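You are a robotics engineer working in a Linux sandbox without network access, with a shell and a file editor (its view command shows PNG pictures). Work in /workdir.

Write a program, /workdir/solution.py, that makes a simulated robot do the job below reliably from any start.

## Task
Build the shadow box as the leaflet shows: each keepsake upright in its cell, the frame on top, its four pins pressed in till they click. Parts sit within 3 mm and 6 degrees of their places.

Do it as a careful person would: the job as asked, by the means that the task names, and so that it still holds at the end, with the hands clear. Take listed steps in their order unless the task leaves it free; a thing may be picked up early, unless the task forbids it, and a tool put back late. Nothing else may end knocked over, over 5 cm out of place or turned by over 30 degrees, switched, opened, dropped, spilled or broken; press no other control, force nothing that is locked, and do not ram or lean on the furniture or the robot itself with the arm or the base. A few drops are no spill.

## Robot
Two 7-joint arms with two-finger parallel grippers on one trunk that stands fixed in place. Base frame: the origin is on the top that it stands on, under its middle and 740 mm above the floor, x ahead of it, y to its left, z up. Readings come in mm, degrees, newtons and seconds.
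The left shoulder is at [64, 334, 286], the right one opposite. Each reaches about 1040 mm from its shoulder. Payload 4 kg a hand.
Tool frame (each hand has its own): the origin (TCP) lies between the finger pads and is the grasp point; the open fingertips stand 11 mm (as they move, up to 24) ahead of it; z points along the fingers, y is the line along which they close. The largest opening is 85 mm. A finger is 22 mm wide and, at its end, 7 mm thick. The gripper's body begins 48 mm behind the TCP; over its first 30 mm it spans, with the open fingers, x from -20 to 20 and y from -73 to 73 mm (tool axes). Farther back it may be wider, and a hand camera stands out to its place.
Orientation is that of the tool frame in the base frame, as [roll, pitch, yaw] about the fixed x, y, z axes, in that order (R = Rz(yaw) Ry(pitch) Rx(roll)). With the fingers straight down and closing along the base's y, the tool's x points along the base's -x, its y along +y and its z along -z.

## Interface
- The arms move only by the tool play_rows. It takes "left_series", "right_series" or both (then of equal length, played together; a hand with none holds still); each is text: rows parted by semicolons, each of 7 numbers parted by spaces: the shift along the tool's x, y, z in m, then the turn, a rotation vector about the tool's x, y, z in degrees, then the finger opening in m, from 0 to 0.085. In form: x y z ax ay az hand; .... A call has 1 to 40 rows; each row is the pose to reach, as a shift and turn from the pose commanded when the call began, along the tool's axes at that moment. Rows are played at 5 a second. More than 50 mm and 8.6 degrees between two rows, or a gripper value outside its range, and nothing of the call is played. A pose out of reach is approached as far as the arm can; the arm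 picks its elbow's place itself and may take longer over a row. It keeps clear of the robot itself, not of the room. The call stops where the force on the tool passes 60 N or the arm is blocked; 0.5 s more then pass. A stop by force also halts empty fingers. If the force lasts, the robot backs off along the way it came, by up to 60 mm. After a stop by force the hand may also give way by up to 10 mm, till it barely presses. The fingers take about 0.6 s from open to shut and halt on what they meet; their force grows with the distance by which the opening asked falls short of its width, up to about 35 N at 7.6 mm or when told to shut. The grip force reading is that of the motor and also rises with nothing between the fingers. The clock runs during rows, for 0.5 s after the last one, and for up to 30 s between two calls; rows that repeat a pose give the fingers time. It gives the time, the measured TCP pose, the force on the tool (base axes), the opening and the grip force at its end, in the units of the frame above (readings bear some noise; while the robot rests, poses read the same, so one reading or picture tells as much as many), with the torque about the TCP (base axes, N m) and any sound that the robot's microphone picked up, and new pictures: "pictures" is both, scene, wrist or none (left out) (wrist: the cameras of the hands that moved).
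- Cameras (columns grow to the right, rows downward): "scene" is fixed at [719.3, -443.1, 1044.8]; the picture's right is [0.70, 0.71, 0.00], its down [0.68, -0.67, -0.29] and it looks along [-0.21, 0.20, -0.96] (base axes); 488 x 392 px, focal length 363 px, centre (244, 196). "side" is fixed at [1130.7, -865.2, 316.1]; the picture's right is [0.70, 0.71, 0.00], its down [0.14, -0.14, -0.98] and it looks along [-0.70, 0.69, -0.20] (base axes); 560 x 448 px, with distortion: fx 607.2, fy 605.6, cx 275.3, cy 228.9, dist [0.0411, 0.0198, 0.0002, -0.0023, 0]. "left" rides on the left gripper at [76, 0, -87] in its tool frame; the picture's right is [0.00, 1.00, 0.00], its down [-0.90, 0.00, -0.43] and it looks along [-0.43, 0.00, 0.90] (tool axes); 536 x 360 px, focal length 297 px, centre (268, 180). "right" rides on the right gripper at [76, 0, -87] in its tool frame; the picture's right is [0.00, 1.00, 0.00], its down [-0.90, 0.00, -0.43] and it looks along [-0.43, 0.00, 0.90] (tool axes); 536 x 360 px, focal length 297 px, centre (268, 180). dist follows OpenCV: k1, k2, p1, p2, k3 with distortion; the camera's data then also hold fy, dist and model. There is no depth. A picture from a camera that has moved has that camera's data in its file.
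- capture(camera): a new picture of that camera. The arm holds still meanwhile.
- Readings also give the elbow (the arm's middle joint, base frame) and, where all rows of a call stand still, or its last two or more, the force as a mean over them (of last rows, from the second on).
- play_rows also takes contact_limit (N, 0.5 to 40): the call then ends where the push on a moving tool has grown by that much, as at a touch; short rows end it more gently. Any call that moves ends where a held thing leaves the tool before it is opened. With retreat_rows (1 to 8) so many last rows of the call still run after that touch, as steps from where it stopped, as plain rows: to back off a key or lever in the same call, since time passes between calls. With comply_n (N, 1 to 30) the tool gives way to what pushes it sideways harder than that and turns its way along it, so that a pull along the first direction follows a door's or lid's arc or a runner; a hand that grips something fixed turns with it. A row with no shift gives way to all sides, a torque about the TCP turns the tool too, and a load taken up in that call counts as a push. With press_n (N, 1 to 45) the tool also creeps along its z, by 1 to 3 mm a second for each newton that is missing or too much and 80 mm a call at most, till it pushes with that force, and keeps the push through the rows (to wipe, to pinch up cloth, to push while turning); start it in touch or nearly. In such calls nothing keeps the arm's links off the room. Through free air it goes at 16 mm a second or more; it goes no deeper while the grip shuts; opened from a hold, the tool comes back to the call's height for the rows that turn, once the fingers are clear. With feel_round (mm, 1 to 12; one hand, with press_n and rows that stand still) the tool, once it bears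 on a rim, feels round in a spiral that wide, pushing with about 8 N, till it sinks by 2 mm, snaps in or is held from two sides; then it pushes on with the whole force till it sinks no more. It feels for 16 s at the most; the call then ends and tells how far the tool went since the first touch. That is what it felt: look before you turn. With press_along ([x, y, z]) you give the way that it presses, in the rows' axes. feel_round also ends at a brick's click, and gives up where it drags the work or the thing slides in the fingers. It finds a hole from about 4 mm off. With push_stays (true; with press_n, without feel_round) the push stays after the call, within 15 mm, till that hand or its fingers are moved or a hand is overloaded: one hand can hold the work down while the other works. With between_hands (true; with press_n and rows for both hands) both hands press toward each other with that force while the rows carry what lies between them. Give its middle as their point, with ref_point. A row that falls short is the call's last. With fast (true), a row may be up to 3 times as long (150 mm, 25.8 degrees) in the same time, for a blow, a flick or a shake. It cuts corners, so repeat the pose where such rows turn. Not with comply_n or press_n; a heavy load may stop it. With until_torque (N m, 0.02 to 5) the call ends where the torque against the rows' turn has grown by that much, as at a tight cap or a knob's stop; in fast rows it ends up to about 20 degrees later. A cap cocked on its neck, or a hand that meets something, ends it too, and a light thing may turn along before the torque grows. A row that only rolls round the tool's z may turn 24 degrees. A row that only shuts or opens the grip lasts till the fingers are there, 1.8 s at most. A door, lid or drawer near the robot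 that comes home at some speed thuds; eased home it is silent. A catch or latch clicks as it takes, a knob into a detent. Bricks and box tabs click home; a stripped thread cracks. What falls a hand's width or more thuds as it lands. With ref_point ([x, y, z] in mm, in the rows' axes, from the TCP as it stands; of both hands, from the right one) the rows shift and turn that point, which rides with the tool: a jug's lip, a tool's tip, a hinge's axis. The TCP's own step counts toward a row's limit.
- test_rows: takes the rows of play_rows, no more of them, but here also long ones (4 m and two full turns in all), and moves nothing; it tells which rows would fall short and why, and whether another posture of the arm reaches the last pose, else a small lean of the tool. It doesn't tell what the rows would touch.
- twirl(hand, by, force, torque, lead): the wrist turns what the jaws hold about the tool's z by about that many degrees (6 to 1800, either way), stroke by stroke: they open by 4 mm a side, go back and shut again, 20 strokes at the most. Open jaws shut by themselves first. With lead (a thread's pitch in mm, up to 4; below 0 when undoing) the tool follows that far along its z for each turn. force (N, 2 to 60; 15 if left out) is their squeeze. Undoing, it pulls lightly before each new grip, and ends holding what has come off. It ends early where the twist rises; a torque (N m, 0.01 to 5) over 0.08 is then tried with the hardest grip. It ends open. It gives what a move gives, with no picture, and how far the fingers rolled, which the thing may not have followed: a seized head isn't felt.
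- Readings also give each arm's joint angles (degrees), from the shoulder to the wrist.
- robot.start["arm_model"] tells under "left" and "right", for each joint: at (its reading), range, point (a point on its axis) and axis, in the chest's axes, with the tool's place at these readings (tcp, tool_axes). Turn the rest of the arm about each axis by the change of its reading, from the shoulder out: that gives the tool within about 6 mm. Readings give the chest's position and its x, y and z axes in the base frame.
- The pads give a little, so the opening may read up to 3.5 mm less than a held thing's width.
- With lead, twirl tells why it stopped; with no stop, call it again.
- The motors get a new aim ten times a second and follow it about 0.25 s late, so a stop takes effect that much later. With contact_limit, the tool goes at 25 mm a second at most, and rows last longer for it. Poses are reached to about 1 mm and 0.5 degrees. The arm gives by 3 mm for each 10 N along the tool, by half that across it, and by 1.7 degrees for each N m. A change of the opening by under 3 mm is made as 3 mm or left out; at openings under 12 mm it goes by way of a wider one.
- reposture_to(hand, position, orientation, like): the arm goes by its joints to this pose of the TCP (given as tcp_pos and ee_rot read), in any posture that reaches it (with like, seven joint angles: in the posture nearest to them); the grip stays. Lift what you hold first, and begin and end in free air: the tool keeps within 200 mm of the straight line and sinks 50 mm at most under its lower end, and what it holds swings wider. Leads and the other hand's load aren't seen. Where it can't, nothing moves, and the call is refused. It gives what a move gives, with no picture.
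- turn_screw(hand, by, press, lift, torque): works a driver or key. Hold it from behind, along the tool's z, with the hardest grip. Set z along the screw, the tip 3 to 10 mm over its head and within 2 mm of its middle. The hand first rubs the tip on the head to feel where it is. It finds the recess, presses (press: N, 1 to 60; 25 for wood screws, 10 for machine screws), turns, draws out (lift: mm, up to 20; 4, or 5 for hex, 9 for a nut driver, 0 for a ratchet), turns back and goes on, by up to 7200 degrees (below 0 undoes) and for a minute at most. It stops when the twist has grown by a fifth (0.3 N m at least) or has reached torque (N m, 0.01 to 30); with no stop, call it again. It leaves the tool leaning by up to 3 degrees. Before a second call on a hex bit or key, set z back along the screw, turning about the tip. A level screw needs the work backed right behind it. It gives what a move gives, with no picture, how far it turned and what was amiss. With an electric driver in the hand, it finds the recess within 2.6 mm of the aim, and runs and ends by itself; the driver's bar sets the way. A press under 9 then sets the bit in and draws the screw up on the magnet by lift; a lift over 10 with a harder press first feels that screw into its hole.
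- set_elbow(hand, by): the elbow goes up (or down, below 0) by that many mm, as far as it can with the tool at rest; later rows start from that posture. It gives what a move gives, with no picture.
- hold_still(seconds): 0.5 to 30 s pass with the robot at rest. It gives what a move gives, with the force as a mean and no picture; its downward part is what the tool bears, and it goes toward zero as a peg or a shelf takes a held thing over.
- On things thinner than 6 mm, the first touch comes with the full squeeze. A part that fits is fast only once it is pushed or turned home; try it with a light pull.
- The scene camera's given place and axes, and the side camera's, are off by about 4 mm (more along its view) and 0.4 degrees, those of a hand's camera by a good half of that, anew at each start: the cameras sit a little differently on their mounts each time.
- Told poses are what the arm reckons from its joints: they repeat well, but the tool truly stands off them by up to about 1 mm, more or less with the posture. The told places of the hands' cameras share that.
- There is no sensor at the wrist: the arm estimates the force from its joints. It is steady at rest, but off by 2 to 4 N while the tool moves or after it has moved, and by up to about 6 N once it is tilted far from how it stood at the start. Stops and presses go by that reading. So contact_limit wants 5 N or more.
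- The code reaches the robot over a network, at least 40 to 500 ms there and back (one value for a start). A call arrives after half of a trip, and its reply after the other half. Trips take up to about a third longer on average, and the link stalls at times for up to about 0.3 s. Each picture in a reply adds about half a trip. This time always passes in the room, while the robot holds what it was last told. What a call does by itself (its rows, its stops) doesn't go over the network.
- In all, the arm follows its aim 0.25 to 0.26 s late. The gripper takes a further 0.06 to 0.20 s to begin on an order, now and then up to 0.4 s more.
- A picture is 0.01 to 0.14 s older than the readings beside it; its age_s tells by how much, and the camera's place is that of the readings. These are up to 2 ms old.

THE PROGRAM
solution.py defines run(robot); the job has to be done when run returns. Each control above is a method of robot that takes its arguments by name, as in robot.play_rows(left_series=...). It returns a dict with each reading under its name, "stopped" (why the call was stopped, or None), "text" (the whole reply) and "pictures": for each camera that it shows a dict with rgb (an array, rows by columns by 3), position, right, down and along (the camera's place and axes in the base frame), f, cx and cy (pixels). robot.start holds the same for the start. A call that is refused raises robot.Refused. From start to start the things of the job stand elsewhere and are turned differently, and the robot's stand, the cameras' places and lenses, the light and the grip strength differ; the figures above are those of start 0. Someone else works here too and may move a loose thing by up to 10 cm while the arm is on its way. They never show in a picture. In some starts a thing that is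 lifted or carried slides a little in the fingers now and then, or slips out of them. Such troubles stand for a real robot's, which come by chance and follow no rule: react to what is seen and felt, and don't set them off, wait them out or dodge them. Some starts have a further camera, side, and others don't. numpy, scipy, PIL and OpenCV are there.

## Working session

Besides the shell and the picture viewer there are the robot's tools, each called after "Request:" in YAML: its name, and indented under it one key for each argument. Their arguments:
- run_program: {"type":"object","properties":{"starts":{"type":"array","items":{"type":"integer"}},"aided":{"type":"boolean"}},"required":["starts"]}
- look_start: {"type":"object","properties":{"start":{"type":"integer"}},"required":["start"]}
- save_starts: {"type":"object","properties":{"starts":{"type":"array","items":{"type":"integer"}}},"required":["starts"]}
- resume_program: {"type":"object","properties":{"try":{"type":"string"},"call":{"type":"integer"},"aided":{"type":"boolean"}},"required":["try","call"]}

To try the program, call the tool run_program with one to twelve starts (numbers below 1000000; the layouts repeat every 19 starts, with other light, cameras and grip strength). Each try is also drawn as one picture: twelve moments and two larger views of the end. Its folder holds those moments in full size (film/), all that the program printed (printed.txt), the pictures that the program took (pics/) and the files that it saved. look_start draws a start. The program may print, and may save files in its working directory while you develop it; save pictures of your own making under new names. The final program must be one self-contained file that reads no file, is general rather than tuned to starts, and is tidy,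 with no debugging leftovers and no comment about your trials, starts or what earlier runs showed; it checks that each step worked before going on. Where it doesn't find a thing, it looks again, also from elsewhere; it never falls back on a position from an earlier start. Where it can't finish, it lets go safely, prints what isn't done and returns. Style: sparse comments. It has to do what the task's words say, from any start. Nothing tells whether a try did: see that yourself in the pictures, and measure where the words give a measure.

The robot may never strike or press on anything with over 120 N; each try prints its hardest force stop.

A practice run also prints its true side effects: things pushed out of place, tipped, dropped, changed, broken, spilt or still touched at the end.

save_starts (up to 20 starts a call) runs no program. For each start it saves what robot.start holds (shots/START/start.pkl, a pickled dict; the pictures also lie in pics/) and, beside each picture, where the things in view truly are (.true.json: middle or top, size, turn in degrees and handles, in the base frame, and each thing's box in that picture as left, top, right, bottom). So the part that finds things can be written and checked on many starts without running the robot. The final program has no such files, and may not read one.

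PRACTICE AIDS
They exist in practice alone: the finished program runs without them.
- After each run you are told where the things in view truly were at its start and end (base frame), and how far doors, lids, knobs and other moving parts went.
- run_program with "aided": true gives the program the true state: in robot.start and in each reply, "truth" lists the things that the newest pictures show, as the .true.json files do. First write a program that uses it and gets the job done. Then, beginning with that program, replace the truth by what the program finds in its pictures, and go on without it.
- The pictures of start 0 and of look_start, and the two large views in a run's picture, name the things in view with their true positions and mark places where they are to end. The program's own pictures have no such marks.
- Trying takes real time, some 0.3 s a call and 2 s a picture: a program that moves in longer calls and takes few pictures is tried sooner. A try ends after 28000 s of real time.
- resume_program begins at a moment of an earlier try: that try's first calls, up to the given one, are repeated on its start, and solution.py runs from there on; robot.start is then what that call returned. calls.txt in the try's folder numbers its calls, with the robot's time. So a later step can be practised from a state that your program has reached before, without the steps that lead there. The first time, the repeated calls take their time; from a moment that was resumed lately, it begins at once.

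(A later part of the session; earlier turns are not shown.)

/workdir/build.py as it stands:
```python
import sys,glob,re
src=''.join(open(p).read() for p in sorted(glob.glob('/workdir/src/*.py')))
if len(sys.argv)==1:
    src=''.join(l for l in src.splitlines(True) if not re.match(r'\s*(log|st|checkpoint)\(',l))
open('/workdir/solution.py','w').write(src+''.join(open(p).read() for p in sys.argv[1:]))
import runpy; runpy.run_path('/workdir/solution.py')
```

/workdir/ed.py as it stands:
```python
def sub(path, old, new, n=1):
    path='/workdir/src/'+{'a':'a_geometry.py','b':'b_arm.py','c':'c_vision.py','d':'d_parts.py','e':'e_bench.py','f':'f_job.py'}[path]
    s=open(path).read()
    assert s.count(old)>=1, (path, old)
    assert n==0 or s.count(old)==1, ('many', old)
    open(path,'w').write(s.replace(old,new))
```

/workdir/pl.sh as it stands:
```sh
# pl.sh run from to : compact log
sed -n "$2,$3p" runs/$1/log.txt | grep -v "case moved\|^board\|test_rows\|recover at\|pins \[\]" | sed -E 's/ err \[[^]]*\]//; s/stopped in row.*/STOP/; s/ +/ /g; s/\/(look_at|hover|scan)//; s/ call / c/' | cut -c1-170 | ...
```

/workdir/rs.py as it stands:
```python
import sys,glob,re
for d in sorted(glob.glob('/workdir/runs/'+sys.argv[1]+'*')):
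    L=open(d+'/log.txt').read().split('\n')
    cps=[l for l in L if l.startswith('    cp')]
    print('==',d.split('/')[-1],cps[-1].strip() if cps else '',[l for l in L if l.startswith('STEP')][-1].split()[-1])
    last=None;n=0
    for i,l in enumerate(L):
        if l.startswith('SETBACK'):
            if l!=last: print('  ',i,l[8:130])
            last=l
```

Request:
resume_program:
  try: "085_start87"
  call: 150

```text
start 87: the program ran to its end; ended at 483 s after 139 calls; force stops 0; side effects: sb lighthouse is still touched; picture: runs/130_start87/film.png
truly, at the start (base frame, mm): keepsake case middle [505.0, -208.0, 18.0], turned 100.0 degrees; lighthouse tile middle [248.0, -205.0, 19.0], turned -3.0 degrees; star tile middle [333.0, -128.0, 17.0], turned 0.0 degrees; boat tile middle [163.0, -282.0, 18.0], turned 3.0 degrees; compass tile middle [112.0, -105.0, 15.0], turned 57.0 degrees; heart tile middle [333.0, -282.0, 18.0], turned 2.0 degrees; bottle tile middle [248.0, -128.0, 18.0], turned -2.0 degrees; house tile middle [248.0, -282.0, 18.0], turned 1.0 degrees; photo tile middle [333.0, -205.0, 17.0], turned -3.0 degrees; spool tile middle [163.0, -205.0, 20.0], turned 0.0 degrees; long divider middle [739.0, -339.0, 17.0], turned -2.0 degrees; short divider middle [742.0, -273.0, 17.0], turned -2.0 degrees; long divider middle [741.0, -306.0, 17.0], turned -2.0 degrees; short divider middle [744.0, -240.0, 17.0], turned -2.0 degrees; glazed frame middle [748.0, -129.0, 20.0], turned -2.0 degrees; corner pin middle [119.0, -52.0, 9.0], turned 153.0 degrees
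truly, at the end (base frame, mm): 
left tilt 20.0 (2.9, -0.2, -3.4) 30 | 18.4,17.9/11 18.9,17.9/10 17.7,17.7/10 19.1,17.2/7 19.1,17.2/7 19.1,17.7/11 17.7,17.2/9 18.9,17.2/6 18.9,16.8/2 18.9,16.8/5 18.9,16.8/4 18.9,16.3/2 18.4,16.3/3 19.1,16.3/3 18.4,16.3/6 19.1,16.3/7 19.1,16.3/3 19.1,16.3/4 19.1,16.3/3 19.1,16.3/1 18.4,16.3/2 19.1,16.3/7 19.1,16.3/10 18.9,16.3/1 18.4,16.3/2 19.6,16.3/6 18.9,L16.3/2 19.1,16.3/6 18.9,16.3/1 19.1,16.3/3
```

```bash
cd /workdir && python3 - <<'EOF'
from ed import sub
sub('d','[(0, 0, -8, 19, 1),','[(0, 0, -9, 19, 1),')
EOF
grep -n "grip_gently" src/*.py; rm -rf src_ctx16a; cp -r src src_ctx16a; python3 build.py dev.py && python3 -c "import solution" && tail -5 solution.py
```

```text
src/b_arm.py:144:    def grip_gently(self, width):
src/e_bench.py:260:        found = arm.grip_gently(width) if brittle else arm.grip(width - squeeze)
src/e_bench.py:262:            found = arm.grip_gently(found)
    work(job, job.steps()[-left:][:count])
_run = run
def run(robot):
    try: _run(Counting(robot))
    except Exception as e: log('SETBACK CRASH', traceback.format_exc()); print('CRASH', repr(e)[:100])
```

Request:
run_program:
  starts: [128,129,130,131,132,133,134,135,136,137,138,139]

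```text
start 128: the program ran to its end; ended at 1366 s after 734 calls; force stops 0; side effects: none; picture: runs/131_start128/film.png
truly, at the start (base frame, mm): keepsake case middle [518.0, -219.0, 18.0], turned 90.0 degrees; lighthouse tile middle [248.0, -205.0, 19.0], turned -3.0 degrees; star tile middle [333.0, -128.0, 17.0], turned 0.0 degrees; boat tile middle [163.0, -282.0, 18.0], turned 3.0 degrees; compass tile middle [227.0, -131.0, 17.0], turned -49.0 degrees; heart tile middle [333.0, -282.0, 18.0], turned 2.0 degrees; bottle tile middle [170.0, 28.0, 10.0], turned 102.0 degrees; house tile middle [248.0, -282.0, 18.0], turned 1.0 degrees; photo tile middle [333.0, -205.0, 17.0], turned -3.0 degrees; spool tile middle [118.0, -198.0, 19.0], turned -154.0 degrees; long divider middle [748.0, -326.0, 17.0], turned 0.0 degrees; short divider middle [748.0, -260.0, 17.0], turned 0.0 degrees; long divider middle [748.0, -293.0, 17.0], turned 0.0 degrees; short divider middle [748.0, -227.0, 17.0], turned 0.0 degrees; glazed frame middle [745.0, -91.0, 20.0], turned 7.0 degrees; corner pin middle [173.0, -52.0, 27.0], turned -90.0 degrees
truly, at the end (base frame, mm): keepsake case middle [510.0, -213.0, 18.0], turned 92.0 degrees; lighthouse tile middle [462.0, -273.0, 17.0], turned 92.0 degrees; star tile middle [460.0, -215.0, 15.0], turned 93.0 degrees; boat tile middle [458.0, -156.0, 16.0], turned 92.0 degrees; compass tile middle [512.0, -271.0, 15.0], turned 92.0 degrees; heart tile middle [509.0, -213.0, 16.0], turned 92.0 degrees; bottle tile middle [508.0, -154.0, 16.0], turned 91.0 degrees; house tile middle [562.0, -270.0, 16.0], turned 91.0 degrees; photo tile middle [561.0, -211.0, 15.0], turned 94.0 degrees; spool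 tile middle [559.0, -153.0, 18.0], turned -88.0 degrees; long divider middle [485.0, -214.0, 19.0], turned -88.0 degrees; short divider middle [509.0, -183.0, 19.0], turned 2.0 degrees; long divider middle [535.0, -212.0, 19.0], turned -88.0 degrees; short divider middle [511.0, -242.0, 19.0], turned 2.0 degrees; glazed frame middle [510.0, -213.0, 41.0], turned 92.0 degrees; corner pin middle [588.0, -117.0, 44.0], turned 21.0 degrees
a long divider: it slipped out of the fingers
the frame: it slipped out of the fingers
a pin: it slipped out of the fingers
The shadow box is built.

start 129: the program ran to its end; ended at 1658 s after 834 calls; force stops 0; side effects: none; picture: runs/131_start129/film.png
truly, at the start (base frame, mm): keepsake case middle [505.0, -192.0, 18.0], turned 0.0 degrees; lighthouse tile middle [248.0, -205.0, 19.0], turned -3.0 degrees; star tile middle [441.0, -56.0, 9.0], turned -45.0 degrees; boat tile middle [163.0, -282.0, 18.0], turned 3.0 degrees; compass tile middle [163.0, -128.0, 17.0], turned -1.0 degrees; heart tile middle [355.0, -320.0, 17.0], turned -25.0 degrees; bottle tile middle [226.0, 29.0, 10.0], turned 173.0 degrees; house tile middle [248.0, -282.0, 18.0], turned 1.0 degrees; photo tile middle [328.0, -169.0, 17.0], turned -53.0 degrees; spool tile middle [163.0, -205.0, 20.0], turned 0.0 degrees; long divider middle [735.0, -314.0, 17.0], turned -4.0 degrees; short divider middle [740.0, -248.0, 17.0], turned -4.0 degrees; long divider middle [738.0, -281.0, 17.0], turned -4.0 degrees; short divider middle [742.0, -215.0, 17.0], turned -4.0 degrees; glazed frame middle [749.0, -104.0, 20.0], turned -4.0 degrees; corner pin middle [221.0, -74.0, 14.0], turned -121.0 degrees
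truly, at the end (base frame, mm): keepsake case middle [515.0, -199.0, 18.0], turned -1.0 degrees; lighthouse tile middle [456.0, -148.0, 17.0], turned -1.0 degrees; star tile middle [515.0, -148.0, 15.0], turned 0.0 degrees; boat tile middle [575.0, -150.0, 16.0], turned -1.0 degrees; compass tile middle [455.0, -198.0, 15.0], turned -2.0 degrees; heart tile middle [514.0, -198.0, 16.0], turned -1.0 degrees; bottle tile middle [574.0, -200.0, 16.0], turned -1.0 degrees; house tile middle [456.0, -249.0, 16.0], turned 0.0 degrees; photo tile middle [514.0, -249.0, 15.0], turned -1.0 degrees; spool tile middle [573.0, -251.0, 18.0], turned 1.0 degrees; long divider middle [514.0, -224.0, 19.0], turned -1.0 degrees; short divider middle [544.0, -199.0, 19.0], turned -91.0 degrees; long divider middle [515.0, -173.0, 19.0], turned -1.0 degrees; short divider middle [485.0, -198.0, 19.0], turned -91.0 degrees; glazed frame middle [515.0, -199.0, 41.0], turned -1.0 degrees; corner pin middle [609.0, -119.0, 44.0], turned -77.0 degrees
a long divider: it does not go into its grooves
clearing the hand: it slipped out of the fingers
a pin: it is not in its hole
a pin: it is no longer where it was
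a pin: it is no longer where it was
The shadow box is built.

start 130: the program ran to its end; ended at 1352 s after 770 calls; force stops 0; side effects: none; picture: runs/131_start130/film.png
truly, at the start (base frame, mm): keepsake case middle [563.0, -182.0, 18.0], turned -2.0 degrees; lighthouse tile middle [298.0, -205.0, 19.0], turned -3.0 degrees; star tile middle [402.0, -76.0, 19.0], turned 19.0 degrees; boat tile middle [192.0, -304.0, 18.0], turned -64.0 degrees; compass tile middle [266.0, -115.0, 17.0], turned -31.0 degrees; heart tile middle [383.0, -282.0, 18.0], turned 2.0 degrees; bottle tile middle [310.0, 5.0, 10.0], turned -103.0 degrees; house tile middle [310.0, -307.0, 18.0], turned 93.0 degrees; photo tile middle [407.0, -205.0, 17.0], turned -176.0 degrees; spool tile middle [213.0, -205.0, 20.0], turned 0.0 degrees; long divider middle [792.0, -318.0, 17.0], turned 0.0 degrees; short divider middle [792.0, -252.0, 17.0], turned 0.0 degrees; long divider middle [792.0, -285.0, 17.0], turned 0.0 degrees; short divider middle [792.0, -219.0, 17.0], turned 0.0 degrees; glazed frame middle [793.0, -108.0, 20.0], turned 0.0 degrees; corner pin middle [168.0, -72.0, 9.0], turned 176.0 degrees
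truly, at the end (base frame, mm): keepsake case middle [562.0, -168.0, 18.0], turned -2.0 degrees; lighthouse tile middle [505.0, -116.0, 17.0], turned -2.0 degrees; star tile middle [564.0, -118.0, 15.0], turned -2.0 degrees; boat tile middle [622.0, -120.0, 16.0], turned -2.0 degrees; compass tile middle [504.0, -167.0, 15.0], turned -1.0 degrees; heart tile middle [563.0, -168.0, 16.0], turned -2.0 degrees; bottle tile middle [620.0, -170.0, 16.0], turned -3.0 degrees; house tile middle [502.0, -218.0, 16.0], turned 0.0 degrees; photo tile middle [560.0, -218.0, 15.0], turned -2.0 degrees; spool tile middle [619.0, -221.0, 18.0], turned -2.0 degrees; long divider middle [561.0, -194.0, 19.0], turned -2.0 degrees; short divider middle [591.0, -169.0, 19.0], turned 88.0 degrees; long divider middle [563.0, -143.0, 19.0], turned -2.0 degrees; short divider middle [533.0, -167.0, 19.0], turned 88.0 degrees; glazed frame middle [562.0, -168.0, 41.0], turned -2.0 degrees; corner pin middle [657.0, -90.0, 44.0], turned -143.0 degrees
a pin: something is in the way of the fingers
The shadow box is built.

start 131: the program ran to its end; ended at 1024 s after 559 calls; force stops 0; side effects: none; picture: runs/131_start131/film.png
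truly, at the start (base frame, mm): keepsake case middle [505.0, -192.0, 18.0], turned 0.0 degrees; lighthouse tile middle [253.0, -196.0, 19.0], turned -2.0 degrees; star tile middle [337.0, -118.0, 17.0], turned 1.0 degrees; boat tile middle [179.0, -303.0, 18.0], turned -32.0 degrees; compass tile middle [167.0, -120.0, 17.0], turned 0.0 degrees; heart tile middle [363.0, -261.0, 18.0], turned 90.0 degrees; bottle tile middle [252.0, -119.0, 18.0], turned -1.0 degrees; house tile middle [254.0, -273.0, 18.0], turned 2.0 degrees; photo tile middle [338.0, -195.0, 17.0], turned -2.0 degrees; spool tile middle [108.0, -211.0, 17.0], turned 157.0 degrees; long divider middle [746.0, -339.0, 17.0], turned 0.0 degrees; short divider middle [746.0, -273.0, 17.0], turned 0.0 degrees; long divider middle [746.0, -306.0, 17.0], turned 0.0 degrees; short divider middle [746.0, -240.0, 17.0], turned 0.0 degrees; glazed frame middle [742.0, -107.0, 20.0], turned -22.0 degrees; corner pin middle [197.0, -68.0, 14.0], turned -136.0 degrees
truly, at the end (base frame, mm): keepsake case middle [522.0, -194.0, 18.0], turned 1.0 degrees; lighthouse tile middle [461.0, -146.0, 17.0], turned 1.0 degrees; star tile middle [520.0, -144.0, 15.0], turned 2.0 degrees; boat tile middle [579.0, -143.0, 16.0], turned 1.0 degrees; compass tile middle [463.0, -196.0, 15.0], turned 2.0 degrees; heart tile middle [521.0, -194.0, 16.0], turned 1.0 degrees; bottle tile middle [580.0, -193.0, 16.0], turned 1.0 degrees; house tile middle [464.0, -246.0, 16.0], turned 1.0 degrees; photo tile middle [523.0, -246.0, 15.0], turned 2.0 degrees; spool tile middle [582.0, -244.0, 18.0], turned -180.0 degrees; long divider middle [521.0, -169.0, 19.0], turned 1.0 degrees; short divider middle [492.0, -195.0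, 19.0], turned -89.0 degrees; long divider middle [522.0, -220.0, 19.0], turned 1.0 degrees; short divider middle [551.0, -193.0, 19.0], turned -89.0 degrees; glazed frame middle [522.0, -194.0, 41.0], turned 1.0 degrees; corner pin middle [427.0, -116.0, 44.0], turned -18.0 degrees
The shadow box is built.

start 132: the program ran to its end; ended at 1390 s after 697 calls; force stops 0; side effects: none; picture: runs/131_start132/film.png
truly, at the start (base frame, mm): keepsake case middle [502.0, -246.0, 18.0], turned 102.0 degrees; lighthouse tile middle [259.0, -202.0, 19.0], turned -108.0 degrees; star tile middle [475.0, -59.0, 9.0], turned 137.0 degrees; boat tile middle [178.0, -317.0, 18.0], turned 176.0 degrees; compass tile middle [156.0, -105.0, 17.0], turned -71.0 degrees; heart tile middle [333.0, -282.0, 18.0], turned 2.0 degrees; bottle tile middle [296.0, -98.0, 18.0], turned 8.0 degrees; house tile middle [248.0, -282.0, 18.0], turned 1.0 degrees; photo tile middle [337.0, -168.0, 17.0], turned -87.0 degrees; spool tile middle [173.0, -215.0, 20.0], turned 112.0 degrees; long divider middle [748.0, -346.0, 17.0], turned 2.0 degrees; short divider middle [745.0, -280.0, 17.0], turned 2.0 degrees; long divider middle [747.0, -313.0, 17.0], turned 2.0 degrees; short divider middle [744.0, -247.0, 17.0], turned 2.0 degrees; glazed frame middle [740.0, -136.0, 20.0], turned 2.0 degrees; corner pin middle [211.0, -79.0, 15.0], turned -180.0 degrees
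truly, at the end (base frame, mm): keepsake case middle [495.0, -246.0, 18.0], turned 103.0 degrees; lighthouse tile middle [459.0, -314.0, 17.0], turned 103.0 degrees; star tile middle [445.0, -257.0, 15.0], turned 104.0 degrees; boat tile middle [432.0, -200.0, 16.0], turned 103.0 degrees; compass tile middle [508.0, -304.0, 15.0], turned 103.0 degrees; heart tile middle [494.0, -246.0, 16.0], turned 104.0 degrees; bottle tile middle [481.0, -189.0, 16.0], turned 103.0 degrees; house tile middle [557.0, -291.0, 16.0], turned 104.0 degrees; photo tile middle [544.0, -234.0, 15.0], turned 103.0 degrees; spool tile middle [530.0, -178.0, 18.0], turned 103.0 degrees; long divider middle [470.0, -252.0, 19.0], turned -76.0 degrees; short divider middle [488.0, -217.0, 19.0], turned -167.0 degrees; long divider middle [519.0, -240.0, 19.0], turned -76.0 degrees; short divider middle [501.0, -274.0, 19.0], turned 14.0 degrees; glazed frame middle [495.0, -246.0, 41.0], turned -77.0 degrees; corner pin middle [437.0, -355.0, 44.0], turned -165.0 degrees
The shadow box is built.

start 133: the program ran to its end; ended at 1294 s after 645 calls; force stops 0; side effects: none; picture: runs/131_start133/film.png
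truly, at the start (base frame, mm): keepsake case middle [508.0, -192.0, 18.0], turned 0.0 degrees; lighthouse tile middle [239.0, -167.0, 19.0], turned -72.0 degrees; star tile middle [349.0, -108.0, 17.0], turned -5.0 degrees; boat tile middle [150.0, -320.0, 17.0], turned 105.0 degrees; compass tile middle [163.0, -128.0, 17.0], turned -1.0 degrees; heart tile middle [333.0, -282.0, 18.0], turned 2.0 degrees; bottle tile middle [196.0, 47.0, 10.0], turned -98.0 degrees; house tile middle [242.0, -296.0, 18.0], turned -141.0 degrees; photo tile middle [333.0, -205.0, 17.0], turned -3.0 degrees; spool tile middle [130.0, -228.0, 20.0], turned -99.0 degrees; long divider middle [746.0, -340.0, 17.0], turned 0.0 degrees; short divider middle [746.0, -274.0, 17.0], turned 0.0 degrees; long divider middle [746.0, -307.0, 17.0], turned 0.0 degrees; short divider middle [746.0, -241.0, 17.0], turned 0.0 degrees; glazed frame middle [737.0, -95.0, 20.0], turned -7.0 degrees; corner pin middle [142.0, -74.0, 15.0], turned 168.0 degrees
truly, at the end (base frame, mm): keepsake case middle [525.0, -187.0, 18.0], turned 1.0 degrees; lighthouse tile middle [464.0, -137.0, 17.0], turned 1.0 degrees; star tile middle [523.0, -137.0, 15.0], turned 1.0 degrees; boat tile middle [582.0, -136.0, 16.0], turned 1.0 degrees; compass tile middle [466.0, -187.0, 15.0], turned 1.0 degrees; heart tile middle [525.0, -187.0, 16.0], turned 0.0 degrees; bottle tile middle [583.0, -187.0, 16.0], turned 0.0 degrees; house tile middle [466.0, -238.0, 16.0], turned 1.0 degrees; photo tile middle [525.0, -238.0, 15.0], turned 2.0 degrees; spool tile middle [583.0, -237.0, 18.0], turned 1.0 degrees; long divider middle [525.0, -213.0, 19.0], turned 1.0 degrees; short divider middle [554.0, -187.0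, 19.0], turned -89.0 degrees; long divider middle [524.0, -162.0, 19.0], turned 1.0 degrees; short divider middle [495.0, -187.0, 19.0], turned -89.0 degrees; glazed frame middle [525.0, -188.0, 41.0], turned 1.0 degrees; corner pin middle [431.0, -108.0, 44.0], turned 3.0 degrees
The shadow box is built.

start 134: the program ran to its end; ended at 991 s after 544 calls; force stops 0; side effects: none; picture: runs/131_start134/film.png
truly, at the start (base frame, mm): keepsake case middle [560.0, -181.0, 18.0], turned 91.0 degrees; lighthouse tile middle [298.0, -205.0, 19.0], turned -3.0 degrees; star tile middle [399.0, -105.0, 17.0], turned -150.0 degrees; boat tile middle [161.0, -321.0, 15.0], turned -164.0 degrees; compass tile middle [231.0, -104.0, 17.0], turned -93.0 degrees; heart tile middle [383.0, -282.0, 18.0], turned 2.0 degrees; bottle tile middle [298.0, -128.0, 18.0], turned -2.0 degrees; house tile middle [298.0, -282.0, 18.0], turned 1.0 degrees; photo tile middle [409.0, -200.0, 17.0], turned 167.0 degrees; spool tile middle [153.0, -220.0, 16.0], turned -91.0 degrees; long divider middle [778.0, -347.0, 17.0], turned -3.0 degrees; short divider middle [781.0, -281.0, 17.0], turned -3.0 degrees; long divider middle [779.0, -314.0, 17.0], turned -3.0 degrees; short divider middle [782.0, -248.0, 17.0], turned -3.0 degrees; glazed frame middle [782.0, -101.0, 20.0], turned -100.0 degrees; corner pin middle [172.0, -79.0, 15.0], turned -133.0 degrees
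truly, at the end (base frame, mm): keepsake case middle [553.0, -177.0, 18.0], turned 90.0 degrees; lighthouse tile middle [503.0, -236.0, 17.0], turned 90.0 degrees; star tile middle [502.0, -178.0, 15.0], turned 91.0 degrees; boat tile middle [501.0, -119.0, 16.0], turned 91.0 degrees; compass tile middle [552.0, -236.0, 15.0], turned 90.0 degrees; heart tile middle [552.0, -177.0, 16.0], turned 90.0 degrees; bottle tile middle [552.0, -119.0, 16.0], turned 90.0 degrees; house tile middle [604.0, -235.0, 16.0], turned 91.0 degrees; photo tile middle [603.0, -177.0, 15.0], turned 90.0 degrees; spool tile middle [604.0, -119.0, 18.0], turned -89.0 degrees; long divider middle [527.0, -178.0, 19.0], turned -90.0 degrees; short divider middle [553.0, -207.0, 19.0], turned 0.0 degrees; long divider middle [578.0, -177.0, 19.0], turned -90.0 degrees; short divider middle [553.0, -148.0, 19.0], turned 0.0 degrees; glazed frame middle [553.0, -177.0, 41.0], turned -90.0 degrees; corner pin middle [471.0, -85.0, 44.0], turned -76.0 degrees
The shadow box is built.

start 135: the program ran to its end; ended at 1528 s after 746 calls; force stops 0; side effects: none; picture: runs/131_start135/film.png
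truly, at the start (base frame, mm): keepsake case middle [515.0, -172.0, 18.0], turned -82.0 degrees; lighthouse tile middle [248.0, -205.0, 19.0], turned -3.0 degrees; star tile middle [333.0, -128.0, 17.0], turned 0.0 degrees; boat tile middle [163.0, -282.0, 18.0], turned 3.0 degrees; compass tile middle [116.0, -83.0, 15.0], turned 39.0 degrees; heart tile middle [329.0, -305.0, 18.0], turned -169.0 degrees; bottle tile middle [181.0, 17.0, 10.0], turned -6.0 degrees; house tile middle [247.0, -320.0, 18.0], turned 38.0 degrees; photo tile middle [333.0, -205.0, 17.0], turned -3.0 degrees; spool tile middle [163.0, -205.0, 20.0], turned 0.0 degrees; long divider middle [758.0, -328.0, 17.0], turned 2.0 degrees; short divider middle [755.0, -262.0, 17.0], turned 2.0 degrees; long divider middle [756.0, -295.0, 17.0], turned 2.0 degrees; short divider middle [754.0, -229.0, 17.0], turned 2.0 degrees; glazed frame middle [749.0, -118.0, 20.0], turned 2.0 degrees; corner pin middle [112.0, -220.0, 6.0], turned -160.0 degrees
truly, at the end (base frame, mm): keepsake case middle [505.0, -162.0, 18.0], turned -84.0 degrees; lighthouse tile middle [461.0, -227.0, 17.0], turned 96.0 degrees; star tile middle [454.0, -168.0, 15.0], turned 97.0 degrees; boat tile middle [448.0, -110.0, 16.0], turned 96.0 degrees; compass tile middle [511.0, -221.0, 15.0], turned 95.0 degrees; heart tile middle [504.0, -163.0, 16.0], turned 96.0 degrees; bottle tile middle [499.0, -104.0, 16.0], turned 96.0 degrees; house tile middle [562.0, -214.0, 16.0], turned 96.0 degrees; photo tile middle [556.0, -157.0, 15.0], turned 96.0 degrees; spool tile middle [548.0, -99.0, 18.0], turned 97.0 degrees; long divider middle [530.0, -159.0, 19.0], turned -84.0 degrees; short divider middle [502.0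, -133.0, 19.0], turned 6.0 degrees; long divider middle [480.0, -165.0, 19.0], turned -84.0 degrees; short divider middle [508.0, -191.0, 19.0], turned 6.0 degrees; glazed frame middle [505.0, -162.0, 41.0], turned -84.0 degrees; corner pin middle [434.0, -263.0, 44.0], turned -59.0 degrees
the lighthouse: it slipped out of the fingers
the star: it is no longer where it was
a pin: something is in the way of the fingers
The shadow box is built.

start 136: the program ran to its end; ended at 1312 s after 651 calls; force stops 0; side effects: none; picture: runs/131_start136/film.png
truly, at the start (base frame, mm): keepsake case middle [497.0, -237.0, 18.0], turned -7.0 degrees; lighthouse tile middle [248.0, -205.0, 19.0], turned -3.0 degrees; star tile middle [333.0, -128.0, 17.0], turned 0.0 degrees; boat tile middle [163.0, -282.0, 18.0], turned 3.0 degrees; compass tile middle [113.0, -130.0, 15.0], turned 41.0 degrees; heart tile middle [335.0, -316.0, 18.0], turned 1.0 degrees; bottle tile middle [152.0, 10.0, 10.0], turned 28.0 degrees; house tile middle [248.0, -282.0, 18.0], turned 1.0 degrees; photo tile middle [333.0, -205.0, 17.0], turned -3.0 degrees; spool tile middle [163.0, -205.0, 20.0], turned 0.0 degrees; long divider middle [747.0, -343.0, 17.0], turned 0.0 degrees; short divider middle [747.0, -277.0, 17.0], turned 0.0 degrees; long divider middle [747.0, -310.0, 17.0], turned 0.0 degrees; short divider middle [747.0, -244.0, 17.0], turned 0.0 degrees; glazed frame middle [749.0, -95.0, 20.0], turned -1.0 degrees; corner pin middle [193.0, -129.0, 14.0], turned -35.0 degrees
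truly, at the end (base frame, mm): keepsake case middle [509.0, -224.0, 18.0], turned -6.0 degrees; lighthouse tile middle [456.0, -167.0, 17.0], turned -7.0 degrees; star tile middle [514.0, -173.0, 15.0], turned -6.0 degrees; boat tile middle [572.0, -180.0, 16.0], turned -7.0 degrees; compass tile middle [450.0, -218.0, 15.0], turned -6.0 degrees; heart tile middle [508.0, -223.0, 16.0], turned -7.0 degrees; bottle tile middle [566.0, -231.0, 16.0], turned -7.0 degrees; house tile middle [444.0, -267.0, 16.0], turned -7.0 degrees; photo tile middle [502.0, -274.0, 15.0], turned -7.0 degrees; spool tile middle [560.0, -281.0, 18.0], turned -6.0 degrees; long divider middle [511.0, -198.0, 19.0], turned -6.0 degrees; short divider middle [538.0, -227.0, 19.0], turned 84.0 degrees; long divider middle [505.0, -249.0, 19.0], turned -7.0 degrees; short divider middle [479.0, -220.0, 19.0], turned 84.0 degrees; glazed frame middle [509.0, -223.0, 41.0], turned -6.0 degrees; corner pin middle [610.0, -154.0, 44.0], turned -63.0 degrees
The shadow box is built.

start 137: the program ran to its end; ended at 1337 s after 766 calls; force stops 0; side effects: none; picture: runs/131_start137/film.png
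truly, at the start (base frame, mm): keepsake case middle [494.0, -288.0, 18.0], turned 0.0 degrees; lighthouse tile middle [248.0, -205.0, 19.0], turned -3.0 degrees; star tile middle [503.0, -97.0, 9.0], turned -178.0 degrees; boat tile middle [177.0, -282.0, 18.0], turned 97.0 degrees; compass tile middle [147.0, -110.0, 17.0], turned -112.0 degrees; heart tile middle [342.0, -300.0, 18.0], turned 28.0 degrees; bottle tile middle [195.0, 38.0, 10.0], turned 129.0 degrees; house tile middle [248.0, -282.0, 18.0], turned 1.0 degrees; photo tile middle [333.0, -205.0, 17.0], turned -3.0 degrees; spool tile middle [163.0, -205.0, 20.0], turned 0.0 degrees; long divider middle [736.0, -318.0, 17.0], turned -1.0 degrees; short divider middle [737.0, -252.0, 17.0], turned -1.0 degrees; long divider middle [736.0, -285.0, 17.0], turned -1.0 degrees; short divider middle [737.0, -219.0, 17.0], turned -1.0 degrees; glazed frame middle [740.0, -108.0, 20.0], turned -1.0 degrees; corner pin middle [217.0, -76.0, 15.0], turned 33.0 degrees
truly, at the end (base frame, mm): keepsake case middle [486.0, -284.0, 18.0], turned 1.0 degrees; lighthouse tile middle [427.0, -235.0, 17.0], turned 1.0 degrees; star tile middle [485.0, -234.0, 15.0], turned 1.0 degrees; boat tile middle [544.0, -233.0, 16.0], turned 1.0 degrees; compass tile middle [427.0, -285.0, 15.0], turned 0.0 degrees; heart tile middle [486.0, -284.0, 16.0], turned 2.0 degrees; bottle tile middle [544.0, -283.0, 16.0], turned 1.0 degrees; house tile middle [429.0, -335.0, 16.0], turned 1.0 degrees; photo tile middle [487.0, -334.0, 15.0], turned 1.0 degrees; spool tile middle [545.0, -333.0, 18.0], turned 1.0 degrees; long divider middle [487.0, -309.0, 19.0], turned 1.0 degrees; short divider middle [515.0, -283.0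, 19.0], turned -89.0 degrees; long divider middle [486.0, -259.0, 19.0], turned 1.0 degrees; short divider middle [457.0, -284.0, 19.0], turned -89.0 degrees; glazed frame middle [485.0, -284.0, 41.0], turned 1.0 degrees; corner pin middle [392.0, -205.0, 44.0], turned -72.0 degrees
a pin: it does not click
The shadow box is built.

start 138: the program ran to its end; ended at 1348 s after 763 calls; force stops 0; side effects: none; picture: runs/131_start138/film.png
truly, at the start (base frame, mm): keepsake case middle [496.0, -219.0, 18.0], turned -1.0 degrees; lighthouse tile middle [248.0, -205.0, 19.0], turned -3.0 degrees; star tile middle [333.0, -128.0, 17.0], turned 0.0 degrees; boat tile middle [165.0, -299.0, 18.0], turned 103.0 degrees; compass tile middle [138.0, -103.0, 17.0], turned -22.0 degrees; heart tile middle [333.0, -282.0, 18.0], turned 2.0 degrees; bottle tile middle [248.0, -128.0, 18.0], turned -2.0 degrees; house tile middle [248.0, -282.0, 18.0], turned 1.0 degrees; photo tile middle [333.0, -205.0, 17.0], turned -3.0 degrees; spool tile middle [117.0, -198.0, 19.0], turned 38.0 degrees; long divider middle [751.0, -328.0, 17.0], turned 1.0 degrees; short divider middle [750.0, -262.0, 17.0], turned 1.0 degrees; long divider middle [750.0, -295.0, 17.0], turned 1.0 degrees; short divider middle [749.0, -229.0, 17.0], turned 1.0 degrees; glazed frame middle [747.0, -118.0, 20.0], turned 1.0 degrees; corner pin middle [182.0, -238.0, 15.0], turned -174.0 degrees
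truly, at the end (base frame, mm): keepsake case middle [507.0, -229.0, 18.0], turned -2.0 degrees; lighthouse tile middle [449.0, -177.0, 17.0], turned -3.0 degrees; star tile middle [508.0, -178.0, 15.0], turned -1.0 degrees; boat tile middle [566.0, -180.0, 16.0], turned -2.0 degrees; compass tile middle [448.0, -227.0, 15.0], turned -2.0 degrees; heart tile middle [506.0, -228.0, 16.0], turned -2.0 degrees; bottle tile middle [565.0, -230.0, 16.0], turned -2.0 degrees; house tile middle [447.0, -277.0, 16.0], turned -2.0 degrees; photo tile middle [505.0, -279.0, 15.0], turned 0.0 degrees; spool tile middle [564.0, -281.0, 18.0], turned 179.0 degrees; long divider middle [506.0, -254.0, 19.0], turned -2.0 degrees; short divider middle [536.0, -229.0, 19.0], turned 88.0 degrees; long divider middle [507.0, -203.0, 19.0], turned -1.0 degrees; short divider middle [477.0, -228.0, 19.0], turned 88.0 degrees; glazed frame middle [507.0, -229.0, 41.0], turned -2.0 degrees; corner pin middle [416.0, -145.0, 44.0], turned -2.0 degrees
a long divider: it did not come up
The shadow box is built.

start 139: the program ran to its end; ended at 1200 s after 636 calls; force stops 0; side effects: none; picture: runs/131_start139/film.png
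truly, at the start (base frame, mm): keepsake case middle [555.0, -192.0, 18.0], turned 0.0 degrees; lighthouse tile middle [298.0, -205.0, 19.0], turned -3.0 degrees; star tile middle [414.0, -114.0, 17.0], turned 106.0 degrees; boat tile middle [191.0, -311.0, 18.0], turned -146.0 degrees; compass tile middle [274.0, -107.0, 17.0], turned 112.0 degrees; heart tile middle [383.0, -282.0, 18.0], turned 2.0 degrees; bottle tile middle [297.0, 30.0, 10.0], turned 70.0 degrees; house tile middle [298.0, -282.0, 18.0], turned 1.0 degrees; photo tile middle [409.0, -203.0, 17.0], turned -97.0 degrees; spool tile middle [193.0, -168.0, 20.0], turned 180.0 degrees; long divider middle [785.0, -331.0, 17.0], turned 0.0 degrees; short divider middle [785.0, -265.0, 17.0], turned 0.0 degrees; long divider middle [785.0, -298.0, 17.0], turned 0.0 degrees; short divider middle [785.0, -232.0, 17.0], turned 0.0 degrees; glazed frame middle [785.0, -121.0, 20.0], turned 0.0 degrees; corner pin middle [223.0, -52.0, 27.0], turned -90.0 degrees
truly, at the end (base frame, mm): keepsake case middle [560.0, -175.0, 18.0], turned 0.0 degrees; lighthouse tile middle [501.0, -125.0, 17.0], turned 0.0 degrees; star tile middle [559.0, -124.0, 15.0], turned 0.0 degrees; boat tile middle [618.0, -124.0, 16.0], turned 1.0 degrees; compass tile middle [501.0, -175.0, 15.0], turned -1.0 degrees; heart tile middle [559.0, -174.0, 16.0], turned 0.0 degrees; bottle tile middle [618.0, -175.0, 16.0], turned 0.0 degrees; house tile middle [502.0, -225.0, 16.0], turned 0.0 degrees; photo tile middle [560.0, -225.0, 15.0], turned -1.0 degrees; spool tile middle [618.0, -225.0, 18.0], turned -180.0 degrees; long divider middle [560.0, -200.0, 19.0], turned 0.0 degrees; short divider middle [589.0, -175.0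, 19.0], turned 90.0 degrees; long divider middle [560.0, -149.0, 19.0], turned 0.0 degrees; short divider middle [531.0, -175.0, 19.0], turned 90.0 degrees; glazed frame middle [560.0, -175.0, 41.0], turned 0.0 degrees; corner pin middle [652.0, -93.0, 44.0], turned 47.0 degrees
a pin: it slipped out of the fingers
a pin: it was not gripped
a pin: it slipped out of the fingers
The shadow box is built.
```

```bash
cd /workdir && python3 rs.py 131 && for d in runs/131_*; do echo $d snaps $(grep -c "heard: snap" $d/trace.txt) cracks $(grep -c crack $d/trace.txt) thuds $(grep -c thud $d/trace.txt) alarms $(grep -c "left the tool" $d/trace.txt); done; ls runs/131_start135; cat runs/131_start135/printed.txt
```

```text
== 131_start128 cp 0 call 732 1222.50
   54 a long divider it slipped out of the fingers 
   305 the frame it slipped out of the fingers 
   467 a pin it slipped out of the fingers 
== 131_start129 cp 0 call 832 1536.80
   133 a long divider it does not go into its grooves 
   135 clearing the hand it slipped out of the fingers 
   414 a pin it is not in its hole 
   538 a pin it is no longer where it was 
== 131_start130 cp 0 call 768 1195.90
   342 a pin something is in the way of the fingers 
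== 131_start131 cp 0 call 557 939.90
== 131_start132 cp 0 call 695 1280.20
== 131_start133 cp 0 call 643 1146.50
== 131_start134 cp 0 call 542 887.80
== 131_start135 cp 0 call 744 1370.90
   106 the lighthouse it slipped out of the fingers 
   134 the star it is no longer where it was 
   442 a pin something is in the way of the fingers 
== 131_start136 cp 0 call 649 1172.10
== 131_start137 cp 0 call 764 1204.00
   469 a pin it does not click 
== 131_start138 cp 0 call 761 1226.80
   74 a long divider it did not come up 
== 131_start139 cp 0 call 634 1088.40
   276 a pin it slipped out of the fingers 
   343 a pin it was not gripped 
   364 a pin it slipped out of the fingers 
runs/131_start128 snaps 4 cracks 0 thuds 0 alarms 3
runs/131_start129 snaps 4 cracks 0 thuds 0 alarms 2
runs/131_start130 snaps 4 cracks 0 thuds 0 alarms 6
runs/131_start131 snaps 4 cracks 0 thuds 0 alarms 0
runs/131_start132 snaps 4 cracks 0 thuds 0 alarms 0
runs/131_start133 snaps 4 cracks 0 thuds 0 alarms 0
runs/131_start134 snaps 4 cracks 0 thuds 0 alarms 0
runs/131_start135 snaps 4 cracks 0 thuds 0 alarms 1
runs/131_start136 snaps 4 cracks 0 thuds 0 alarms 0
runs/131_start137 snaps 3 cracks 0 thuds 0 alarms 0
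runs/131_start138 snaps 4 cracks 0 thuds 0 alarms 0
runs/131_start139 snaps 4 cracks 0 thuds 1 alarms 2
calls.txt
cp_0.pkl
cp_1.pkl
cp_10.pkl
cp_11.pkl
cp_12.pkl
cp_13.pkl
cp_14.pkl
cp_15.pkl
cp_16.pkl
cp_17.pkl
cp_18.pkl
cp_19.pkl
cp_2.pkl
cp_20.pkl
cp_21.pkl
cp_3.pkl
cp_4.pkl
cp_5.pkl
cp_6.pkl
cp_7.pkl
cp_8.pkl
cp_9.pkl
film
film.png
log.txt
pics
printed.txt
solution.py
trace.txt
views.pkl
the lighthouse: it slipped out of the fingers
the star: it is no longer where it was
a pin: something is in the way of the fingers
The shadow box is built.
```

View /workdir/runs/131_start135/film.png

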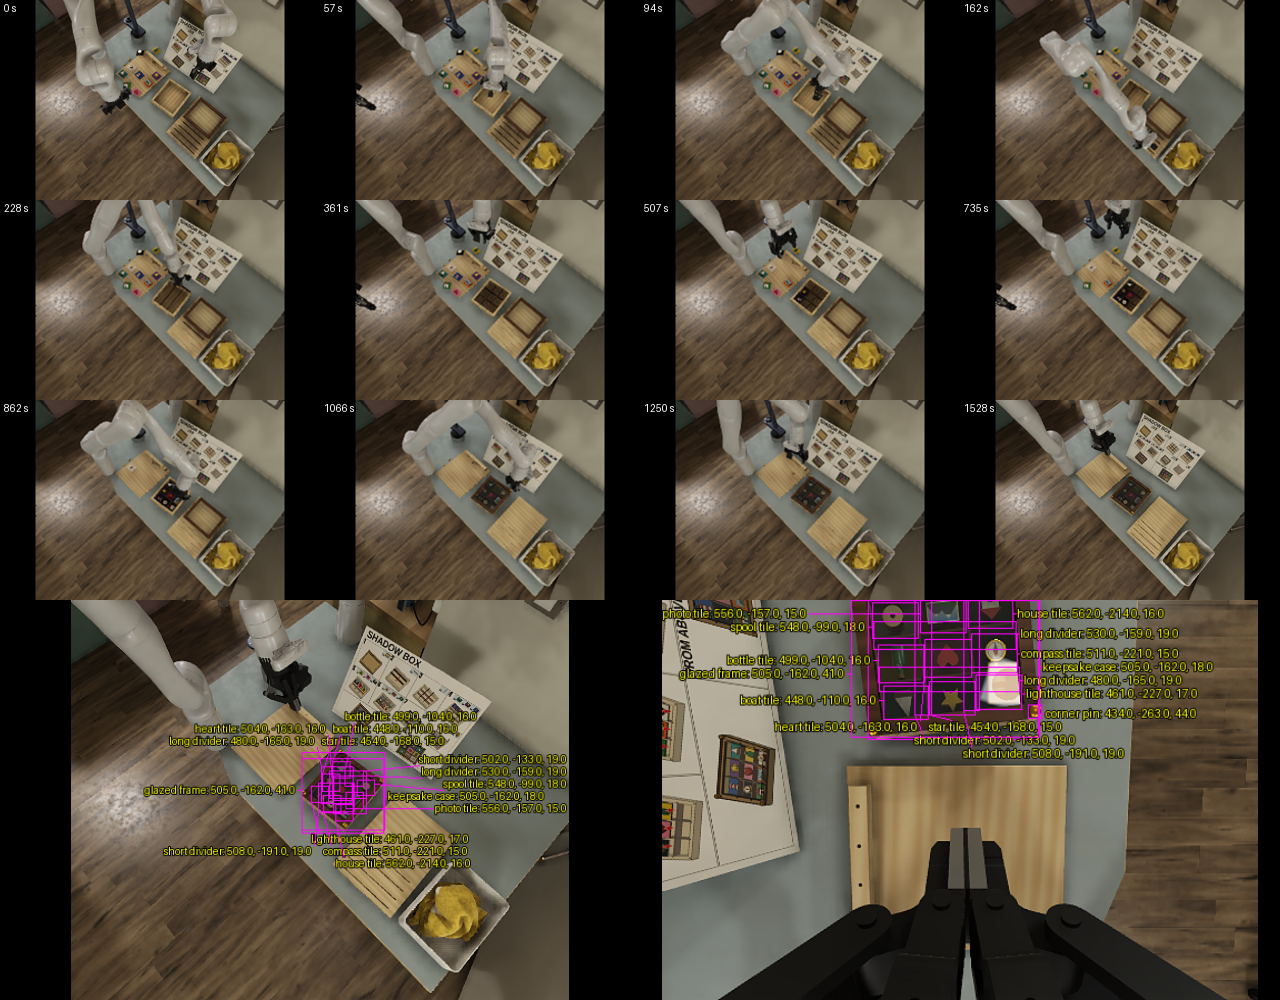

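```bash
cd /workdir && ./pl.sh 131_start137 430 510; grep -n "heard" runs/131_start137/trace.txt | sed -E 's/ rot .* F / F /' | cut -c1-200; echo; grep -n "thud" runs/131_start139/trace.txt | sed -E 's/ q \[[^]]*\]//' | cut -c1-260
```

```text
 plan right 0.01 0.00 13
 #95 take_pin r c628 two views [ 0.04 0.22 -1.09 0.03 0.01 0. ] 0.82
 gripped at [321.2 -52.2 57.5] F [2.7 1.8 0.6] w 12.70 
 #96 insert_pin r c635 in hand [-3.67 -1.02 0.56 -0.36 23.69 0.07] 0.63 34.68 12.70
 hole [-0. 0.] 0.00 0.00
 peck 1.7 at [ 586.8 -368.2 91.2] F [ 1.8 1.8 -2.3] w 12.70 STOP
 peck 1.6 at [ 585.1 -367.6 90.3] F [ 3.2 2.7 -1.5] w 12.70 STOP
 peck 2.6 at [ 583.6 -366.4 88.4] F [4. 0.3 3.7] w 12.70 
 peck 3.9 at [ 587.1 -368.1 87.1] F [3.1 0.4 0.7] w 12.70 
 peck 4.5 at [ 583.1 -368.8 86.5] F [2.7 1.2 1.2] w 12.70 
 peck 4.8 at [ 585.2 -364.7 86.2] F [0.6 3.2 1.5] w 12.70 
 in 13.6 at [ 584.8 -364.3 77.4] F [ 1.8 1.6 -1.1] w 12.70 
 #97 press_pin r c659 pressed 3.7 at [ 578.9 -362.7 87.3] F [ 1.1 1.1 -0.1] w 0.00 
 pressed 3.8 at [ 579. -362.6 87.4] F [ 1.1 1.2 -0.1] w 0.00 
 pressed 1.0 at [ 579.4 -363.4 84.6] F [0.8 0.8 0.9] w 0.00 
 pressed 0.7 at [ 579.6 -363.3 84.3] F [-0.8 0.9 5.8] w 0.00 
 pressed 1.2 at [ 581.1 -361.5 84.8] F [-0.3 2.6 9.3] w 0.00 
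 pressed 0.6 at [ 580. -363.8 84.2] F [-0.6 2. 14.1] w 0.00 
 pressed 0.6 at [ 580. -363.6 84.2] F [ 0.8 0.2 18. ] w 0.00 
 pressed 0.5 at [ 580.3 -362.9 84.1] F [ 0.3 -0.3 22.9] w 0.00 
 pressed 0.7 at [ 579.9 -363.8 84.3] F [ 0.6 -0.8 28.7] w 0.00 
 pressed 0.6 at [ 580.1 -363.5 84.2] F [ 0.1 -0.7 33.4] w 0.00 
 pressed 0.6 at [ 579.9 -363.8 84.2] F [-0.4 -0.3 38.9] w 0.00 
 pressed 0.5 at [ 579.9 -363.7 84.1] F [-0.2 -2. 43.6] w 0.00 
 pressed 0.5 at [ 580. -363.6 84.1] F [-1.4 -1.8 47.2] w 0.00 
 pressed 0.5 at [ 580. -363.6 84.1] F [-1. -2.2 51.7] w 0.00 
SETBACK a pin it does not click 
STEP a pin 1176.40
 #98 press_pin r c680 pressed 3.8 at [ 579.9 -362. 87.3] F [ 1. 2.3 -0.5] w 0.00 
 pressed 4.0 at [ 580. -362. 87.5] F [ 1.1 2.3 -0.5] w 0.00 
 pressed 1.1 at [ 580. -362. 84.6] F [2.6 1. 0.6] w 0.00 
 pressed 1.0 at [ 580.9 -362.6 84.5] F [0.9 1.6 6.8] w 0.00 
 pressed 1.2 at [ 581.3 -362.8 84.7] F [ 1.7 0.6 11.6] w 0.00 
 pressed 1.0 at [ 581.3 -363.2 84.5] F [ 1.2 0.4 14.2] w 0.00 
 pressed 0.9 at [ 581.1 -363.1 84.4] F [ 2.3 -1.1 18.6] w 0.00 
 pressed 0.9 at [ 581.1 -363.1 84.4] F [ 2.1 -0.4 23.4] w 0.00 
 pressed 0.9 at [ 581.1 -363. 84.4] F [ 1.1 -1.2 28.6] w 0.00 
 pressed 0.8 at [ 581.1 -363. 84.3] F [ 0.5 -0.5 33.4] w 0.00 
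 pressed 0.8 at [ 581. -363. 84.3] F [ 1.4 -0.6 37. ] w 0.00 
 pressed 0.7 at [ 580.9 -362.9 84.2] F [ 2. -0.9 41.4] w 0.00 
 pressed 0.7 at [ 580.9 -362.9 84.2] F [ 1.8 -0.2 46.3] w 0.00 
 pressed 0.5 at [ 581.1 -362.7 84. ] F [ 1.8 -1.1 49.5] w 0.00 
 cp 1 c696
STEP a pin 1204.00
 #99 pin_views r c700pins [('lying', 70.0, -50.0, 6.0, 106, 0.44)]
 plan left 10.28 2.00 13.00
 elbow left [ 58.6 52.7 -37.2 86.5 21.2 71.7 108.8]
 #100 look_at_pin l c709 close [('lying', 72.7, -47.6, 6.1, 88, 0.84)]
 plan left 12.82 4.51 13.53
 #101 take_pin l c714 two views [-0.71 -0.06 -0.17 -0.45 0.58 -0. ] 0.81
 gripped at [ 73.3 -69.6 26.7] F [-0.4 2.3 6.8] w 12.70 
 laid at [ 322. -221.7 37.3] F [ 1.4 -0.5 1.9] w 12.70 
 plan right 0.89 0.00 13
 #102 look_at_pin r c730 close [('lying', 304.1, -213.2, 14.4, 151, 0.89)]
 plan right 0.89 0.00 13
 #103 take_pin r c734 two views [-0.31 0.04 -0.06 -0.02 -3.43 -0. ] 0.77
 gripped at [ 317.3 -220.8 34.7] F [1.4 1.1 1.8] w 12.70 
415:530 970.3 right at [ 576.9 -201.9   83.2] F [ 3.  -0.7 14.9] w 0.0 ['heard: snap']
462:602 1083.4 right at [ 391.5 -205.4   83.8] F [ 3.7 -2.2 12.8] w 0.0 ['heard: snap']
587:763 1328.8 right at [ 393.4 -366.    83.7] F [ 0.3  0.2 11.4] w 0.0 ['heard: snap']

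301:383 735.5 right at [ 353.4 -134.9  120.1] rot [-179.5, -0.4, 66.1] F [-0.9  0.5  0.7] w 4.4 ['heard: thud', 'stopped in row 7 (right hand): the held thing left the tool; the commanded pose is now the measured one']
```

```bash
cd /workdir && rm -f v/a.png; python3 t8.py 2 131_start137:96,97,98; ls runs/131_start137/film; cat t8.py | head -20
```

```text
00_0s.png
01_44s.png
02_95s.png
03_134s.png
04_217s.png
05_301s.png
06_469s.png
07_661s.png
08_814s.png
09_961s.png
10_1184s.png
11_1337s.png
from lib import *
import sys
ims=[]
for a in sys.argv[2:]:
    r,ks=a.split(':'); vs=load(r)
    ims+=[show(vs[int(k)],s=1) for k in ks.split(',')]
mont(ims,'v/a.png',int(sys.argv[1]))
```

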